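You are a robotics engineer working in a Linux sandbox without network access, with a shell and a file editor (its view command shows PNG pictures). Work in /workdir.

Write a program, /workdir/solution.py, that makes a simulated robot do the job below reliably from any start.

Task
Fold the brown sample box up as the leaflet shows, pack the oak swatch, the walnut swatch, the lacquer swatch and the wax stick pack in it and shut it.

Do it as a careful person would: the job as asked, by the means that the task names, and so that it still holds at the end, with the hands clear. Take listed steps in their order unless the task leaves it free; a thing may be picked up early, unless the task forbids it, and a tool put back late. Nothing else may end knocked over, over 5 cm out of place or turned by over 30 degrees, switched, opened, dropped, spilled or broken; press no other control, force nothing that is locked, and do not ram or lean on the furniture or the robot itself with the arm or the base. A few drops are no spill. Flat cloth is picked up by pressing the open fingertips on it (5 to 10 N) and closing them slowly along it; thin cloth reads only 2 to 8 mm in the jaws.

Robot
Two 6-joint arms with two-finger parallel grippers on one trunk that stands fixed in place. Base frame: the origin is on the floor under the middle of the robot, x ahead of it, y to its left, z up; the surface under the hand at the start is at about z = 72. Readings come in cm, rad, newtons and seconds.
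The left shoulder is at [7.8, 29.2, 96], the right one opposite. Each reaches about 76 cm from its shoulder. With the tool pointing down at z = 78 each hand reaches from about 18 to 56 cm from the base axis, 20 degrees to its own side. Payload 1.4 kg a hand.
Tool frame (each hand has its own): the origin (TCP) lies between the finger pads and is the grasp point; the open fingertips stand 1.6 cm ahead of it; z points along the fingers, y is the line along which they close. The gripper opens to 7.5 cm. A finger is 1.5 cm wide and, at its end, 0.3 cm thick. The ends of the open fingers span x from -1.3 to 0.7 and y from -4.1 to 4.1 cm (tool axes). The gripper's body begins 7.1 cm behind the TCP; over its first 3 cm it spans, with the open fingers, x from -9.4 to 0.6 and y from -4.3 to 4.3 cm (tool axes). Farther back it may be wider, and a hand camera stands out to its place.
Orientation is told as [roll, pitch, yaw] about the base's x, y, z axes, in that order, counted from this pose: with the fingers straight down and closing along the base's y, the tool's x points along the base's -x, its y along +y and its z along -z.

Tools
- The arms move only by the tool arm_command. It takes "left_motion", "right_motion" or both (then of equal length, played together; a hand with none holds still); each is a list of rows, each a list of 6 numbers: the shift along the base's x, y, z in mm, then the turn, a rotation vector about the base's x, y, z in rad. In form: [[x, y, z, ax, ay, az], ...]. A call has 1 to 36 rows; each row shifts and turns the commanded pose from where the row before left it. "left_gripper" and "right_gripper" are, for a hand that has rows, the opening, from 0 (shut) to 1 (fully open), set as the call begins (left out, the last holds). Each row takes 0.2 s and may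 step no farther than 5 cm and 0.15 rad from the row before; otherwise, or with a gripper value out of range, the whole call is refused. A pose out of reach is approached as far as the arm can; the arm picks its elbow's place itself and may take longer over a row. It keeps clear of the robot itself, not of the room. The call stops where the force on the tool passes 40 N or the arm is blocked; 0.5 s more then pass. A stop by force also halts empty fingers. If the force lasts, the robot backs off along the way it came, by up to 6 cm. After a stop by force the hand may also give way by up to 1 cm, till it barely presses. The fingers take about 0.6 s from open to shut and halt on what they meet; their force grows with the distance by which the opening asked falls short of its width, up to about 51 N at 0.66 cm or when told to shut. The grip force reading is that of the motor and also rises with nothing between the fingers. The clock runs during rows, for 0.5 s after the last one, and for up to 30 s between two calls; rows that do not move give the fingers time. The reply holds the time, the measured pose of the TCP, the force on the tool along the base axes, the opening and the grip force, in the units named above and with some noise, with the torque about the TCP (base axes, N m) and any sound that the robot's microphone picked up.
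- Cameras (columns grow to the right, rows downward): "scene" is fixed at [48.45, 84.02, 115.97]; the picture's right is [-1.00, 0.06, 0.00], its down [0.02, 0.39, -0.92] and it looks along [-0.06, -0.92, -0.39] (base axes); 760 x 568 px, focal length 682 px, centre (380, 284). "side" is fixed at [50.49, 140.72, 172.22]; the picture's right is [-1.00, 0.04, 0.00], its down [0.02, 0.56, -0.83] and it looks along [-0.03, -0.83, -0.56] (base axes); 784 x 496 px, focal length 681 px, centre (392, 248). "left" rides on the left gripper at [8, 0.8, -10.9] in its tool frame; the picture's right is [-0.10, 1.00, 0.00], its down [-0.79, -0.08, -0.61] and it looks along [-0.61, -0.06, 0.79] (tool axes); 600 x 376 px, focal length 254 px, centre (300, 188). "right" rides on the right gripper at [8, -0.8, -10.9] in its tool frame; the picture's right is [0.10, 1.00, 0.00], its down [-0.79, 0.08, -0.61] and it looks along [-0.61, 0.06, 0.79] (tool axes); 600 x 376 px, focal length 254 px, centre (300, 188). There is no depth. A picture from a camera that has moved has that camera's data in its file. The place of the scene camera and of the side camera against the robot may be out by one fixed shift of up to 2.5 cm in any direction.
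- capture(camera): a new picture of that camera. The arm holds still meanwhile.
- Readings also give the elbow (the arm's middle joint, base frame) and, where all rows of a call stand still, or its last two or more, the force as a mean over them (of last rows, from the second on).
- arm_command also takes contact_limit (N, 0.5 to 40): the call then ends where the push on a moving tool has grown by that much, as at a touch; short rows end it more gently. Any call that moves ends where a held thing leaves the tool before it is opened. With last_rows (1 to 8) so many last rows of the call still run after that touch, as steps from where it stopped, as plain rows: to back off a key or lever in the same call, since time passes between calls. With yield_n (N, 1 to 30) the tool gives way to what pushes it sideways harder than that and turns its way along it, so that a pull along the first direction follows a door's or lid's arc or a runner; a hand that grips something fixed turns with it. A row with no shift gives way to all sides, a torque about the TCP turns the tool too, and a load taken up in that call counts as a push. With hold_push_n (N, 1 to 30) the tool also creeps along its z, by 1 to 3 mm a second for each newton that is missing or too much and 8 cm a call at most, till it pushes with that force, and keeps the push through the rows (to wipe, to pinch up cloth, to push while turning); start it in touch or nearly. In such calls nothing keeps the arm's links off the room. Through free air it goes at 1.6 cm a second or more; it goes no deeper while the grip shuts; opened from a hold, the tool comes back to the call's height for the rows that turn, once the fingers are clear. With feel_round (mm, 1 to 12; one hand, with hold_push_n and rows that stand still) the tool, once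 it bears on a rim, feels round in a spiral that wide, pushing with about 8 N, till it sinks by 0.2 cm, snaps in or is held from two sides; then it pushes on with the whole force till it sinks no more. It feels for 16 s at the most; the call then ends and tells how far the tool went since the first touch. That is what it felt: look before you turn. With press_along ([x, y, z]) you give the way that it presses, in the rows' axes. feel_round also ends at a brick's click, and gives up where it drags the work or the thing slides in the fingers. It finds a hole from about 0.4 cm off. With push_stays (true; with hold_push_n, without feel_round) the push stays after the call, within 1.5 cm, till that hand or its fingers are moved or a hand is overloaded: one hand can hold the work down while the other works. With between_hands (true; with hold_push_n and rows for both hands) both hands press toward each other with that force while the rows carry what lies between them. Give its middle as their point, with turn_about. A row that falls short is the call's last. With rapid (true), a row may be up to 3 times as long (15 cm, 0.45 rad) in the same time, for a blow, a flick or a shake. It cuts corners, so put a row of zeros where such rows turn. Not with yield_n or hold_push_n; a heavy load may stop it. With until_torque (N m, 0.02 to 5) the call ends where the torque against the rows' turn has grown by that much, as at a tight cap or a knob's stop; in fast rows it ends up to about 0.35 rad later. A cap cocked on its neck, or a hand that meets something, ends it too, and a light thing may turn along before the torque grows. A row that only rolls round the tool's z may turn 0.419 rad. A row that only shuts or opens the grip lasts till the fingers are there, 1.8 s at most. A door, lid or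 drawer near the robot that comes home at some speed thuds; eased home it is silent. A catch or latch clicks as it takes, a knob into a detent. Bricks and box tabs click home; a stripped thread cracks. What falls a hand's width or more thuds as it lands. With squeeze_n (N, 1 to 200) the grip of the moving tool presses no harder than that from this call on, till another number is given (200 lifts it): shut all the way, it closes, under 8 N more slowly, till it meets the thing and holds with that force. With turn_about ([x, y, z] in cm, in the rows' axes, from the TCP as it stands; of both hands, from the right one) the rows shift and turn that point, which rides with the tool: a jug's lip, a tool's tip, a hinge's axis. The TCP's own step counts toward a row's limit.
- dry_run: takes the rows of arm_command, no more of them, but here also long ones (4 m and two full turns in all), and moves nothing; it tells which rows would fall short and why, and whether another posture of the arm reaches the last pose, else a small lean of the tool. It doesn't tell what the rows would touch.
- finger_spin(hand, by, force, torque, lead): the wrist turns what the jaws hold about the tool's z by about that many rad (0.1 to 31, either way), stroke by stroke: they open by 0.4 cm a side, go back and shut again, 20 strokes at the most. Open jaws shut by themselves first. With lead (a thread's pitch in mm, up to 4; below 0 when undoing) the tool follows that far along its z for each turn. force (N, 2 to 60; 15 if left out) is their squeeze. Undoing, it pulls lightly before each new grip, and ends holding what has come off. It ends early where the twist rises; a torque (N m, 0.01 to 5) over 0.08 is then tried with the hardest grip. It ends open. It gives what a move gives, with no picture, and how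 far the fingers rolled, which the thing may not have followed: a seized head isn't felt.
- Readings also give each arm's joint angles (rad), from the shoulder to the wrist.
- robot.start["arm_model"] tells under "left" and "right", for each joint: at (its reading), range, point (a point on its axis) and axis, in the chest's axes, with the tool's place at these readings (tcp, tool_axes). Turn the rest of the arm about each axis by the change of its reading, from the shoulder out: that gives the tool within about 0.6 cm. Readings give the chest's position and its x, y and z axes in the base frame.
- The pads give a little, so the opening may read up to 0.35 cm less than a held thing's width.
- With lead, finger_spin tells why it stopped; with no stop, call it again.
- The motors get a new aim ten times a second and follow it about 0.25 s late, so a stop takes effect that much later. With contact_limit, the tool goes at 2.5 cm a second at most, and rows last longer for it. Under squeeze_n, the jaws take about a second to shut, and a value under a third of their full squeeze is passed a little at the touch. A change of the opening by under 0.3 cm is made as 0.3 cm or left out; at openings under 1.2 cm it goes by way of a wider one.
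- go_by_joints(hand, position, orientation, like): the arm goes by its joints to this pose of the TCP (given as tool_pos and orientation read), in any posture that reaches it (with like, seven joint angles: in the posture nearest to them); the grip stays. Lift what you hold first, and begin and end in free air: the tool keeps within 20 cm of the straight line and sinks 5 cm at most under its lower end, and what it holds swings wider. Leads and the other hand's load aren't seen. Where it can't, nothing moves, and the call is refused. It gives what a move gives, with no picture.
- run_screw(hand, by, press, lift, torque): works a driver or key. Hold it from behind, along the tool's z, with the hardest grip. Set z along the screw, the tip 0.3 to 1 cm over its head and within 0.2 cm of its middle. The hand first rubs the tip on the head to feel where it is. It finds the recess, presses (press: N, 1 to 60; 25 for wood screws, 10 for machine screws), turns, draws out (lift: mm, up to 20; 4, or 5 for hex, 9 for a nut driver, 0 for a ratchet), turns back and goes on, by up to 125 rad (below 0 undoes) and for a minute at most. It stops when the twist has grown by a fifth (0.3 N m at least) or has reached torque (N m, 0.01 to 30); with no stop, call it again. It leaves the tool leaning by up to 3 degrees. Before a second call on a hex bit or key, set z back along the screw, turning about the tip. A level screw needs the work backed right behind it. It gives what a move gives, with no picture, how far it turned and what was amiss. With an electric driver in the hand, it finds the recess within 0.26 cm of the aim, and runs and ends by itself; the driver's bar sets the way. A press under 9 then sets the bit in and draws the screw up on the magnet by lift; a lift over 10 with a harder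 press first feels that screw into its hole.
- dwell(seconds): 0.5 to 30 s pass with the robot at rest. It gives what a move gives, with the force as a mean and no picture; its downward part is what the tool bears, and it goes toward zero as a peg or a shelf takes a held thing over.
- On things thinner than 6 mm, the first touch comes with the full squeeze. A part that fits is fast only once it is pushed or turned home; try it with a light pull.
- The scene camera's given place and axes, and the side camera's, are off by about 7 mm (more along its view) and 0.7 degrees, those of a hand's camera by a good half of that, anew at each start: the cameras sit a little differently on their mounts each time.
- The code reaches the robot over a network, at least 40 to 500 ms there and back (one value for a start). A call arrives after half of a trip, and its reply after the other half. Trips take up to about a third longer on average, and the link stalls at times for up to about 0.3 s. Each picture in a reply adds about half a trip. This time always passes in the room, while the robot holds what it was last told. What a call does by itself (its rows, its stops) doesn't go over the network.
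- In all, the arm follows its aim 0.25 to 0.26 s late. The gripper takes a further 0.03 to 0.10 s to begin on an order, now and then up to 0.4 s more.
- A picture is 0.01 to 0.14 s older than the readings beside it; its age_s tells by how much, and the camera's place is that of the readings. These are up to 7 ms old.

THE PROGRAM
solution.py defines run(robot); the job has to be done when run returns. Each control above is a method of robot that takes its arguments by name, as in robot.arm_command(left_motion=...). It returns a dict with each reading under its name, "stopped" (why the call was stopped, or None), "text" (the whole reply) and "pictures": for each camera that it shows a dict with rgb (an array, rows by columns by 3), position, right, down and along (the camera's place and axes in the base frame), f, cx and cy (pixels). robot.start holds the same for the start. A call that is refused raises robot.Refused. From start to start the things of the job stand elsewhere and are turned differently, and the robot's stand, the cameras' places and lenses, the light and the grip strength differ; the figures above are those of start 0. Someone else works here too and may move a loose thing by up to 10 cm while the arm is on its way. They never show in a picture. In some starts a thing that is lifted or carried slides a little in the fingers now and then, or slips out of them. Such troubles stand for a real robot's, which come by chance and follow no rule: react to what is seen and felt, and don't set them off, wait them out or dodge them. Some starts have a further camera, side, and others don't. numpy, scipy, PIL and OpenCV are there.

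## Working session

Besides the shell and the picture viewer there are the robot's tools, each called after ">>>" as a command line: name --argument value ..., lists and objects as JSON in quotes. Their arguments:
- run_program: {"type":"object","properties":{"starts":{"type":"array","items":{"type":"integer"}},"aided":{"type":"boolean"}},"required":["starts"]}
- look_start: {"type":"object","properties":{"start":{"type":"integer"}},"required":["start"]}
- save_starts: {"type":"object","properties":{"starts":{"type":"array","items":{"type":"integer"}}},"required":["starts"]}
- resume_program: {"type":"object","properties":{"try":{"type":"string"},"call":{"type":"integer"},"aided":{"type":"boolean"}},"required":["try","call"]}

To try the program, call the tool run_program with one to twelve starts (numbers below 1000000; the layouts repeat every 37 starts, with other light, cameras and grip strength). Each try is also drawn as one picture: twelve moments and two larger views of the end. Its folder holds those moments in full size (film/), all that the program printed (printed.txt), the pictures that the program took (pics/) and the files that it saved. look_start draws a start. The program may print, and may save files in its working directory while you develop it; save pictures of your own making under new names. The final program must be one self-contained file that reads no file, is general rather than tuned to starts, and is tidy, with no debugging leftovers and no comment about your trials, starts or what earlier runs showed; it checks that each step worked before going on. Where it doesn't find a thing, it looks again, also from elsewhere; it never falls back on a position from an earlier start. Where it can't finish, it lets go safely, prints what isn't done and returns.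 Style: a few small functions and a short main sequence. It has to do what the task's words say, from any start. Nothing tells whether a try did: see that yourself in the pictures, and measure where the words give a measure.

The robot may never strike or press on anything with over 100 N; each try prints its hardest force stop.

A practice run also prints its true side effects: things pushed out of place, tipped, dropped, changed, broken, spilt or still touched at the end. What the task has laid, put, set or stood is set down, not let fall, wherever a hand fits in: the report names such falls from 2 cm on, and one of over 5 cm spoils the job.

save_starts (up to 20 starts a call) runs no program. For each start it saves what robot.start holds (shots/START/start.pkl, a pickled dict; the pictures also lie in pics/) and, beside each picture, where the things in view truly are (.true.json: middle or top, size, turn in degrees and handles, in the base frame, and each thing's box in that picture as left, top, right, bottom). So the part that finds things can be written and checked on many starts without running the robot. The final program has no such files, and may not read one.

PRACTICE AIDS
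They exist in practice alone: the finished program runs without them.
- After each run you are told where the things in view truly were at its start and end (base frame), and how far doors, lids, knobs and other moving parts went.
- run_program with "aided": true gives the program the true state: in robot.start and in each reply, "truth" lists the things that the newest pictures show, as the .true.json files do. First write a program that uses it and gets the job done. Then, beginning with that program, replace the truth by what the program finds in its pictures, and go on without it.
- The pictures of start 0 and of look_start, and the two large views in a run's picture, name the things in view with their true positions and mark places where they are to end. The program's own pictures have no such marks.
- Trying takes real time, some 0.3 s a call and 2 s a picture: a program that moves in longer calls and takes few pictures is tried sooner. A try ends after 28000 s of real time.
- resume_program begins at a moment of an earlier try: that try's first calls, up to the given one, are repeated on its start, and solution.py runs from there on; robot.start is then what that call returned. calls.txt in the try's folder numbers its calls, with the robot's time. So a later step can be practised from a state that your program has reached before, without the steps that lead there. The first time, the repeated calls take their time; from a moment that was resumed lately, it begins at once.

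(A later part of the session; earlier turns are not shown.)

```bash
cd /workdir; cat src/a_base.py src/e_cell.py src/e_survey.py
```

```text
import re
from collections import Counter
from contextlib import contextmanager, suppress
from copy import copy
from functools import cached_property, lru_cache, partial
from itertools import product

import cv2
import numpy as np
from scipy.ndimage import distance_transform_edt, gaussian_filter1d, map_coordinates
from scipy.spatial.distance import cdist
from scipy.spatial.transform import Rotation

HANDS = ("left", "right")
DOWN = np.diag([-1.0, 1.0, -1.0])
X, Y, Z = np.eye(3)
TIP = 1.6
CARD = 0.3
TABLE = 72.0


def vec(*values):
    return np.array(values, float)


def unit(v):
    return v / np.maximum(np.linalg.norm(v, axis=-1, keepdims=True), 1e-9)


def rot(v):
    angle = float(np.sqrt(v[0] ** 2 + v[1] ** 2 + v[2] ** 2))
    if angle < 1e-12:
        return np.eye(3)
    k = np.array([[0, -v[2], v[1]], [v[2], 0, -v[0]], [-v[1], v[0], 0]]) / angle
    return np.eye(3) + np.sin(angle) * k + (1 - np.cos(angle)) * k @ k


def rotvec(matrix):
    return Rotation.from_matrix(matrix).as_rotvec()


def turn_z(degrees):
    return rot([0, 0, np.radians(degrees)])


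def heading(degrees):
    return vec(np.cos(np.radians(degrees)), np.sin(np.radians(degrees)), 0)


def bearing(v):
    return np.degrees(np.arctan2(v[1], v[0]))


def wrap(degrees, period=360):
    return (degrees + period / 2) % period - period / 2


def ramp(values, none, full):
    return np.clip((values - none) / (full - none), 0, 1)


def tool_axes(back, camera):
    """The tool's axes when its body lies toward `back` of the fingertips and its camera toward `camera`."""
    z = -unit(back)
    x = unit(camera - (camera @ z) * z)
    return np.array([x, np.cross(z, x), z]).T


def leaning(toward, degrees):
    return np.cos(np.radians(degrees)) * Z + np.sin(np.radians(degrees)) * toward


class Failed(Exception):
    """A step did not work."""


class Slipped(Failed):
    """What the fingers held has left them."""


class FellShort(Failed):
    """An arm did not reach a pose on its way."""


class Lost(Failed):
    """A thing is not seen where it should be."""


class Moved(Failed):
    """An item was found in a new place."""


# ---- The robot; poses are (fingertip, tool axes) in the box frame, whose z is 0 on the table ----

def stacked(path):
    return np.array([pose[0] for pose in path]), np.array([pose[1] for pose in path])


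def between(start, goal, step, turn):
    """Evenly spaced poses that lead from one pose to another."""
    shift, spin = goal[0] - start[0], rotvec(goal[1] @ start[1].T)
    count = int(max(1, np.ceil(np.linalg.norm(shift) / step), np.ceil(np.linalg.norm(spin) / turn)))
    return [(start[0] + share * shift, rot(share * spin) @ start[1]) for share in np.arange(1, count + 1) / count]


class Hand:
    def __init__(self, cell, name):
        self.cell, self.name = cell, name
        self.arm = Kinematics(cell.reply, name)
        self.offset, self.twist, self.lead = np.zeros(3), np.eye(3), np.zeros(3)
        self.command, self.opening = self.read(), self.width
        tip, axes = self.command
        self.mount = camera_mount([cell.reply["pictures"][name]], (tip - TIP * axes[:, 2], axes))

    def reading(self, key):
        return np.array(self.cell.reply[f"{self.name}_{key}"])

    @property
    def width(self):
        return float(self.reading("gripper_width"))

    @property
    def force(self):
        return self.reading("contact_force") @ self.cell.turn

    @property
    def loaded(self):
        """Whether the fingers are shut on something as wide as an item."""
        return self.opening == 0 and self.width > 3.3

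    def read(self):
        axes = Rotation.from_euler("xyz", self.reading("orientation")).as_matrix() @ DOWN
        return self.reading("tool_pos") + TIP * axes[:, 2], axes

    def to_box(self, pose):
        return (pose[0] + self.offset - self.cell.origin) @ self.cell.turn, self.cell.turn.T @ self.twist @ pose[1]

    def to_base(self, pose):
        return pose[0] @ self.cell.turn.T + self.cell.origin - self.offset, self.twist.T @ self.cell.turn @ pose[1]

    @property
    def pose(self):
        return self.to_box(self.read())

    @property
    def aim(self):
        tip, axes = self.to_box(self.command)
        return tip - self.lead, axes

    def finger(self, toward):
        """Where the inner edge of the fingertip on that side is."""
        tip, axes = self.pose
        return tip + axes[:, 1] * np.sign(axes[:, 1] @ toward) * self.width / 2

    def toward_shoulder(self, spot):
        return unit(((self.arm.points[0] - self.cell.origin) @ self.cell.turn - spot) * vec(1, 1, 0))

    def obstructed(self, tips, axes, width):
        """At which of these poses (base frame) the hand meets something that stands on the table."""
        points = tips[:, None] + hand_points(width) @ axes.transpose(0, 2, 1) + self.offset
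        return self.cell.table.meets(points).any(1) & (tips[:, 2] + self.offset[2] > TABLE - 0.5)

    def follows(self, path, width=7.5):
        """How many of these poses, from the first on, the arm can take with a little to spare."""
        tips, axes = self.to_base(stacked(path))
        count = int(np.cumprod(self.arm.spare(tips, axes, width + 0.6) > self.cell.margin).sum())
        return count and int(np.cumprod(~self.obstructed(tips[:count], axes[:count], width)).sum())

    def reaches(self, path, width=7.5):
        return self.follows(path, width) == len(path)

    def room(self, path, width):
        """The room that the arm takes along these poses."""
        return np.concatenate([self.arm.shape(*self.to_base(pose), width) for pose in path])

    def pushing(self, pose, force, lever=(0, 0, 0)):
        turn = self.cell.turn
        return self.to_box(self.arm.pushing(*self.to_base(pose), turn @ force, turn @ vec(*lever)))

    def rows(self, path, width, step, turn):
        """For each pose, the rows that lead to it."""
        legs, wanted, (tip, axes) = [], self.command, self.command
        for pose in path:
            legs.append([])
            for wanted in between(wanted, self.to_base((pose[0] + self.lead, pose[1])), step, turn):
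                for new_tip, new_axes in between((tip, axes), self.arm.nearest(*wanted, width), 4.7, 0.149):
                    legs[-1].append(np.r_[10 * (new_tip - tip - TIP * (new_axes - axes)[:, 2]), rotvec(new_axes @ axes.T)])
                    tip, axes = new_tip, new_axes
        return legs

    def follow(self, rows):
        tip, axes = self.command
        for row in rows:
            turned = rot(row[3:]) @ axes
            tip, axes = tip + row[:3] / 10 + TIP * (turned[:, 2] - axes[:, 2]), turned
        self.command = tip, axes

    def move(self, path, width=None, **options):
        self.cell.move({self: path}, {} if width is None else {self: width}, **options)

    def trim(self, within=0.15, most=1.5, weights=1):
        """Bring the hand to where it is aimed, by leading the soft joints."""
        pose = self.aim
        for _ in range(4):
            miss = (pose[0] - self.pose[0]) * weights
            if np.linalg.norm(miss) < within:
                break
            self.lead = np.clip(self.lead + miss, -most, most)
            self.move([pose])
        note("  trim", self.cell.robot.n, self.lead, (pose[0] - self.pose[0]), np.degrees(rotvec(pose[1] @ self.pose[1].T)).round(1))  # dev

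    def lowest(self, pose):
        return pose[0][2] + (hand_points(round(self.width, 1)) @ pose[1][2]).min()

    def touch(self, pose, height=0.0):
        """Lower the fingertips lightly onto the table, or onto something this high, and correct the hand's height by it."""
        for depth in (0.1, 0.55, 1.0, 1.45):
            before = self.lowest(self.pose)
            self.move([(pose[0] + (height - depth - self.lowest(pose)) * Z, pose[1])], step=0.7, settle=1)
            if self.force[2] > 16 or depth > 0.1 and before - self.lowest(self.pose) < 0.17:
                break
        note("  felt", self.cell.robot.n, depth, self.lowest(self.pose) - height, self.force)  # dev
        self.offset = self.offset - np.clip(self.lowest(self.pose) - height + 0.08, -1.2, 1.2) * Z

    def ease(self, most=15):
        """Raise the poses to come if the hand presses down harder than this."""
        self.offset = self.offset - max(self.force[2] - most, 0) / 25 * Z

    def arc(self, start, goal, rise):
        """Poses (base frame) that lead evenly in the joints from one pose to another, rising on the way."""
        low, high = self.arm.limits.T
        corners = [np.clip(self.arm.inverse(tip + lift * Z, axes), low + 0.06 * (lift > 0), high - 0.06 * (lift > 0))
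                   for (tip, axes), lift in ((start, 0), (start, rise), (goal, rise), (goal, 0))]
        return [self.arm.forward(joints)[:2] for a, b in zip(corners, corners[1:])
                for joints in np.linspace(a, b, int(np.ceil(np.abs(b - a).max() / 0.1 - 0.01)) + 1)[1:]] + [goal]

    def hazards(self, path, width, card, other, load):
        """At how many of these poses (base frame) the arm comes too near to anything."""
        tips, axes = stacked(path)
        count = self.obstructed(tips, axes, width).sum() + (trunk_gap(tips, axes, width) < 0).sum()
        for pose in path:
            tip, own = self.to_box(pose)
            count += hand_meets((tip + own[:, 2], own), width, card, 1.0) or tip[2] < 3
            count += gap(self.arm.shape(*pose, width), other) < 2.5
            count += load and ((np.linalg.norm((card - tip)[:, :2], axis=1) < 4.5) & (card[:, 2] > tip[2] - 1.8)).any()
        return count

    def way_to(self, pose, width, load=False):
        """The cost and the poses (base frame) of the safest way through free air to a pose."""
        other = self.cell.other(self)
        card, other = card_points(self.cell.angles), other.arm.shape(*other.read(), round(other.width, 1))
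        paths = [self.arc(self.command, self.to_base(pose), rise) for rise in (0, 4, 9, 15, 22)]
        return min(((100 * self.hazards(path, round(width, 1), card, other, load) + len(path), path) for path in paths), key=lambda way: way[0])

    def travel(self, pose, width=None, load=False, tries=3):
        """Go through free air to a pose."""
        if self.arm.spare(*self.to_base(pose), self.width if width is None else width) < -0.06:
            raise Failed(f"the {self.name} hand cannot reach {np.round(pose[0])}")
        path = self.way_to(pose, max(self.width, width or 0), load)[1]
        note("  hazards", self.name, self.way_to(pose, max(self.width, width or 0), load)[0] // 100) if HAZ and self.way_to(pose, max(self.width, width or 0), load)[0] > 99 else 0  # dev
        self.lead = np.zeros(3)
        try:
            self.move([self.to_box(pose) for pose in path], width, step=2.5 if load else 4.5, turn=0.1 if load else 0.145, carrying=load)
        except FellShort:
            if tries == 1:
                raise
            self.travel(pose, width, load, tries - 1)
        tip, axes = self.read()
        if np.linalg.norm(tip - self.command[0]) > 1.2 or np.linalg.norm(rotvec(axes @ self.command[1].T)) > 0.021:
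            note("resync", self.name, tip - self.command[0])  # dev
            self.command = tip, axes

    def relax(self):
        """Stay in place, without any push."""
        self.lead = np.zeros(3)
        self.move([self.pose], settle=1)

    def back_off(self, distance):
        """Draw the fingers back along themselves, without any push."""
        tip, axes = self.pose
        with suppress(Failed):
            self.move([(tip, axes), (tip - distance * axes[:, 2], axes)])

    @property
    def parking(self):
        return self.to_box((vec(23, 40 if self.name == "left" else -40, 99), DOWN))

    def park(self):
        if np.linalg.norm(self.aim[0] - self.parking[0]) > 3:
            self.travel(self.parking)

    def view(self):
        """A picture of the hand's camera, placed in the box frame."""
        view = View(self.cell.robot.capture(camera=self.name)["pictures"][self.name], self)
        tip, axes = self.pose
        view.eye, view.axes, view.reading = tip + axes @ (self.mount[0] - TIP * Z), axes @ self.mount[1], self.read()
        return view

    def seen_pose(self, view):
        axes = view.axes @ self.mount[1].T
        return view.eye - axes @ (self.mount[0] - TIP * Z), axes

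    def errors(self, view):
        """The offset and the twist of the arm's readings, from a view that was fitted to the box."""
        tip, axes = self.seen_pose(view)
        return self.cell.in_base(tip) - view.reading[0], self.cell.turn @ axes @ view.reading[1].T

    def fitted_view(self, slid):
        """The hand's pose, its view fitted to the box, the hinges' angles, and how many edge points of each panel were found."""
        cell, view = self.cell, self.view()
        doubts = {**{name: 3 for name in HINGES if abs(cell.angles[name]) > 8 and name not in cell.locked}, **cell.doubts}
        fit = fit_close(view, cell.angles, self.pose[0], slid, doubts)
        fit[0].dev = (dict(cell.angles), view.eye, view.axes), slid, dict(cell.doubts), cell.robot.n, self.pose[0]  # dev
        return self.pose, *fit

    def look(self, slid=0.0, **doubts):
        """Measure where the hand is against the box, which may have slid this far (cm), and how its hinges stand.

        A poor view is taken again from higher up. Returns the view.
        """
        cell, pose = self.cell, self.aim
        cell.doubt(**doubts)
        fits, higher = [self.fitted_view(slid)], (pose[0] + 3.5 * (Z - pose[1][:, 2]), pose[1])
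        if fitted_share(fits[0][-1]) < 0.65 and not self.loaded and self.reaches([higher], self.width):
            note("  second look", fitted_share(fits[0][-1]))  # dev
            self.move([higher])
            fits.append(self.fitted_view(slid))
            self.move([pose])
        (tip, axes), view, angles, counts = max(fits, key=lambda fit: fitted_share(fit[-1]))
        if fitted_share(counts) < (0.3 if cell.just_surveyed else 0.55):
            looked(self, view, fitted_share(counts))  # dev
            raise Lost("the box is not where it should be")
        cell.angles, cell.just_surveyed = angles, False
        cell.doubts = {name: doubt for name, doubt in cell.doubts.items() if not borne_out(counts, name)}
        (seen, seen_axes), blame = self.seen_pose(view), slid ** 2 / (slid ** 2 + 0.3 ** 2)
        anchor = cell.in_base(tip)
        cell.turn = cell.turn @ rot(-rotvec(seen_axes @ axes.T)[2] * Z)
        cell.origin = anchor - cell.turn @ (tip + blame * (seen - tip) * vec(1, 1, 0))
        self.offset, self.twist = self.errors(view)
        drift = 0.1 * (cell.left.offset + cell.right.offset) * vec(1, 1, 0)
        cell.origin, cell.left.offset, cell.right.offset = cell.origin - drift, cell.left.offset - drift, cell.right.offset - drift
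        looked(self, view, fitted_share(counts))  # dev
        return view


class Cell:
    def __init__(self, robot):
        self.robot, self.reply = robot, robot.start
        self.origin, self.turn = vec(40, 0, TABLE), np.eye(3)
        self.angles, self.margin, self.clicks = dict.fromkeys(HINGES, 0.0), 0.04, 0
        self.table, self.items, self.packed, self.just_surveyed = Table(), {}, {}, False
        self.stations, self.doubts, self.locked, self.tried = list(STATIONS), {}, {}, Counter()
        self.left, self.right = Hand(self, "left"), Hand(self, "right")

    @property
    def yaw(self):
        return np.degrees(np.arctan2(self.turn[1, 0], self.turn[0, 0]))

    def hear(self, reply):
        self.reply = reply
        self.clicks += reply["text"].count("click")

    def wait(self, seconds):
        self.hear(self.robot.dwell(seconds=seconds))

    def doubt(self, **doubts):
        """Note by how many degrees these hinges may be off, until a picture shows them."""
        self.doubts.update({name: max(doubt, self.doubts.get(name, 0)) for name, doubt in doubts.items() if name not in self.locked})

    def in_base(self, points):
        return points @ self.turn.T + self.origin

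    def supported(self, spot, margin):
        """Whether the table reaches this far round a spot of the box frame."""
        return self.table.free[self.table.cells(self.in_base(spot))] >= margin

    def room_round(self, points):
        """How far these points of the box frame stay from all else on the table."""
        return self.table.room[self.table.cells(self.in_base(points))].min()

    def item(self, name):
        """Where an item lies on the table, in the box frame."""
        spot, yaw = self.items[name]
        return (spot - self.origin) @ self.turn, yaw - self.yaw

    def note_item(self, name, place):
        """Note where an item lies on the table (box frame), or with None that it does not."""
        self.items.pop(name, None)
        if place:
            self.items[name] = self.in_base(place[0] * vec(1, 1, 0)), place[1] + self.yaw
        self.table.lay_out([spot for spot, _ in self.items.values()])

    def other(self, hand):
        return self.left if hand is self.right else self.right

    def park(self):
        """Take both hands out of the way, first the one that has the clearer way."""
        for hand in sorted((self.left, self.right), key=lambda hand: hand.way_to(hand.parking, hand.width)[0]):
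            hand.park()

    @contextmanager
    def supposing(self, **changes):
        """Plan for a while with another place of the box, or another margin to the joints' limits."""
        kept = {name: getattr(self, name) for name in changes}
        vars(self).update(changes)
        try:
            yield
        finally:
            vars(self).update(kept)

    @contextmanager
    def stretching(self, bend):
        """Let the elbows straighten up to this bend for a while."""
        self.left.arm.least_bend = self.right.arm.least_bend = bend
        try:
            yield
        finally:
            self.left.arm.least_bend = self.right.arm.least_bend = Kinematics.least_bend

    def play(self, rows, count, options):
        """Run the hands' rows. Returns None, or else the row at which they stopped and why."""
        for start in range(0, count, 36):
            part = {hand: (own + [np.zeros(6)] * count)[start:min(start + 36, count)] for hand, own in rows.items()}
            still = {hand: hand.read() for hand in (self.left, self.right) if hand not in part}
            try:
                self.hear(self.robot.arm_command(**{hand.name + "_motion": [row.tolist() for row in own] for hand, own in part.items()}, **options))
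            except self.robot.Refused as reason:
                raise Failed(f"a move was refused: {reason}") from reason
            why = self.reply["stopped"]
            for hand in (self.left, self.right):
                hand.follow(part.get(hand, ()))
                if why or hand.name + " hand out of reach" in self.reply["text"]:
                    hand.command = still.get(hand) or hand.read()
            if why or "out of reach" in self.reply["text"]:
                row = re.search(r"row (\d+)", why or "")
                return start + (int(row[1]) if row else count), why or "a pose was out of reach"

    def move(self, paths, widths, step=2.5, turn=0.12, settle=0, carrying=False, **options):
        """Move the hands through their poses; the widths are in cm. Unless carrying, card may leave the fingers."""
        for hand, width in widths.items():
            hand.opening, options[hand.name + "_gripper"] = width, min(max(width / 7.5, 0), 1)
        idle = {hand: [hand.aim] for hand in (self.left, self.right) if hand not in paths}
        for _ in range(5):
            legs = {hand: hand.rows(path, round(max(hand.width, widths.get(hand, 0)), 1), step, turn) for hand, path in paths.items()}
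            rows = {hand: sum(own, []) for hand, own in legs.items()}
            stop = self.play(rows, max(map(len, rows.values())) + settle, options)
            if not stop:
                return
            if carrying or "left the tool" not in stop[1]:
                break
            paths = {**idle, **{hand: path[min(np.searchsorted(np.cumsum([*map(len, legs[hand])]), stop[0]), len(path) - 1):]
                                for hand, path in paths.items()}}
        raise (Slipped if "left the tool" in stop[1] else FellShort if re.search("out of reach|blocked", stop[1]) else Failed)(stop[1])
# ---- Looking over the whole table ----

LOOKOUTS = {"right": ((31, -30, 145), (32, -16, 200), (36, -38, 190), (30, -16, 140)),
            "left": ((31, 28, 190), (33, 12, 165), (30, 16, 220), (36, 38, 140))}


def overview(cell, rounds):
    """Pictures from high up, with each hand at its lookouts, and of the fixed camera; all in the box frame."""
    views = []
    for k in rounds:
        for hand in (cell.left, cell.right):
            x, y, turn = LOOKOUTS[hand.name][k]
            hand.travel(hand.to_box((vec(x, y, TABLE + 30), tool_axes(leaning(heading(turn), 8), heading(turn)))), 7.5 * (k % 2))
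        views += [cell.left.view(), cell.right.view()]
    return views + [View(cell.robot.capture(camera="scene")["pictures"]["scene"]).enter(cell.origin, cell.turn)]


def locate_box(cell, views, reach, swing):
    """Find the box within this reach and turn of where it was. Returns the views that show it, fitted to it."""
    vague = [name for name in HINGES if cell.doubts.get(name, 0) > 5]
    spot, yaw, views = find_box(views, cell.angles, reach, np.arange(-swing, swing, 5), vague)
    cell.origin, cell.turn, cell.just_surveyed = cell.in_base(spot), cell.turn @ turn_z(yaw), True
    for pair in (("back", "lid"), ("front", "inner")):
        if all(cell.doubts.get(name, 0) > 20 for name in pair):
            scan_pair(views, cell.angles, *pair)
    for name in vague:
        scan_hinge(views, cell.angles, name, cell.doubts[name])
        cell.doubts[name] = 12
    for view in views:
        fit_view(view, cell.angles, np.zeros(3), vec(1, 1, 1, 1, 1, 1), {}, (4, 3))
    note("located", cell.robot.n, len(views), cell.origin[:2], cell.yaw, box_error(cell), angs(cell.angles), "TRUE", angs(true_angles()))  # dev
    return views


def seek_box(cell, reach, swing):
    """Find the box from the first lookouts, or else from the others."""
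    try:
        return locate_box(cell, overview(cell, (0, 1)), reach, swing)
    except Lost:
        return locate_box(cell, overview(cell, (2, 3)), 45, 180)


def locate_items(cell, views):
    """Find the items that are still to be packed, first near where they were. Returns whether all are in view."""
    seen = True
    for name in [name for name in ITEMS if name not in cell.packed]:
        place = name in cell.items and find_item(views, cell.angles, name, cell.item(name)[0], 12)
        place = place or find_item(views, cell.angles, name, np.zeros(3), 65)
        if place and (not cell.table.free.any() or cell.table.near(cell.in_base(place[0]))):
            cell.note_item(name, place)
        else:
            seen = False
    note("items", seen, *[f"{name[:3]} {fmt(spot[:2].round(1))}" for name, (spot, _) in cell.items.items()])  # dev
    return seen


def seek_items(cell, views):
    if not locate_items(cell, views):
        locate_items(cell, views + overview(cell, (2, 3)))


def survey(cell):
    """Find the box and the items, and map the table round them."""
    views = seek_box(cell, 45, 180)
    for view in views:
        if view.hand:
            view.hand.twist = view.hand.errors(view)[1]
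    seek_items(cell, views)
    covered = [card_points(cell.angles)] + [plane(cell.item(name)[0], 3, 0.7).reshape(-1, 3) for name in cell.items]
    cell.table.measure(views, cell.origin, cell.turn, np.concatenate(covered))
    cell.note_item(None, None)


def inspect(cell, y, *hinges):
    """Look down on the box's middle line, at this y, and measure these hinges. Returns the view."""
    for hand, lean, swing in product((cell.right, cell.left), (8, 18, 28), (0, 30, -30)):
        toward = turn_z(swing) @ hand.toward_shoulder(y * Y)
        pose = vec(0, y, 17) + toward, tool_axes(leaning(toward, lean), toward)
        if hand.reaches([pose]):
            cell.other(hand).park()
            hand.travel(pose, 7.5)
            return hand.look(0.4, **dict.fromkeys(hinges, 8))
    raise Failed("no hand can look down on the box")


def look_inside(cell, view):
    """Note the items that a view shows in the box. Returns the names of those that it does not."""
    places = {name: find_packed(view, cell.angles, name) for name in ITEMS if name not in cell.items}
    cell.packed.update({name: place for name, place in places.items() if place})
    return [name for name in ITEMS if not places.get(name)]


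def let_go_safely(cell):
    """Put down what the hands hold, open them and draw them back from whatever they touch."""
    for hand in (cell.left, cell.right):
        with suppress(Failed):
            while hand.loaded and hand.aim[0][2] > max(hand.pose[0][2] - 0.8, 0):
                hand.move([(hand.aim[0] - 0.7 * Z, hand.aim[1])], settle=1, carrying=True)
        if hand.pose[0][2] < 22:
            with suppress(Failed):
                hand.relax()
                hand.move([hand.aim], min(hand.width + 2.5, 7.5), settle=2, squeeze_n=200)
            hand.back_off(6)


def recover(cell, *unsure):
    """After a mishap: let go, and find the box, these hinges and the items anew."""
    let_go_safely(cell)
    cell.doubt(**dict.fromkeys(unsure, 35))
    cell.park()
    views = seek_box(cell, 20, 50)
    if cell.locked and len(cell.items) + len(cell.packed) < len(ITEMS):
        with suppress(Failed):
            look_inside(cell, inspect(cell, 0))
    seek_items(cell, views)


def persist(cell, step, *args, unsure=(), tries=4):
    """Do a step; after a mishap look anew and do it again. An item that was merely moved counts for less."""
    while True:
        try:
            return step(cell, *args)
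        except Failed as reason:
            note("!!! FAILED", cell.robot.n, step.__name__, *map(str, args), str(reason))  # dev
            tries -= 0.4 if isinstance(reason, Moved) else 1
            if tries <= 0:
                raise
            if not isinstance(reason, Moved):
                with suppress(Failed):
                    recover(cell, *unsure)
```

```bash
cd /workdir; grep -n "# dev\|HAZ\|note(\|where(\|looked(\|\.dev\b" src/*.py | grep -v "# dev$" ; echo ---; grep -c "# dev" src/*.py; which pyflakes; python3 -c "import pyflakes" ; python3 --version
```

```text
src/b_model.py:57:    rise = np.where(a[:, 1] == b[:, 1], 1e-9, b[:, 1] - a[:, 1])
src/b_model.py:104:        t = (face - start[2]) / np.where(ray[:, 2] == 0, 1e-9, ray[:, 2])
src/b_model.py:127:    outer = middle + CARD / 2 * np.where(RIM_CUT[:, None], up * (np.sign((up * across).sum(1)) * np.where(cut > 0.004, 0.4, 1))[:, None], across)
src/b_model.py:129:    shown = np.where(own, np.inf, card_depths(frames, eye, middle - across * 0.1)).min(0) > 1 - 0.25 / reach
src/b_model.py:130:    behind = np.where(own & (RIM_PANEL > 0), np.inf, card_depths(frames, eye, outer + across * 0.2)).min(0)
src/b_model.py:132:    flutes = shown & (np.abs(RIM_NORMAL[:, 0]) > 0.5) & (behind > 1) & (cut > np.where(np.isinf(behind), 0.009, 0.004))
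---
src/a_base.py:0
src/b_model.py:0
src/c_view.py:0
src/c_wfind.py:1
src/d_kin.py:0
src/e_cell.py:8
src/e_survey.py:3
src/f_fold.py:23
src/g_lid.py:7
src/h_items.py:7
src/i_main.py:0
Python 3.13.15which: no pyflakes in (/usr/local/sbin:/usr/local/bin:/usr/sbin:/usr/bin:/sbin:/bin)
Traceback (most recent call last):
  File "<string>", line 1, in <module>
    import pyflakes
ModuleNotFoundError: No module named 'pyflakes'
```

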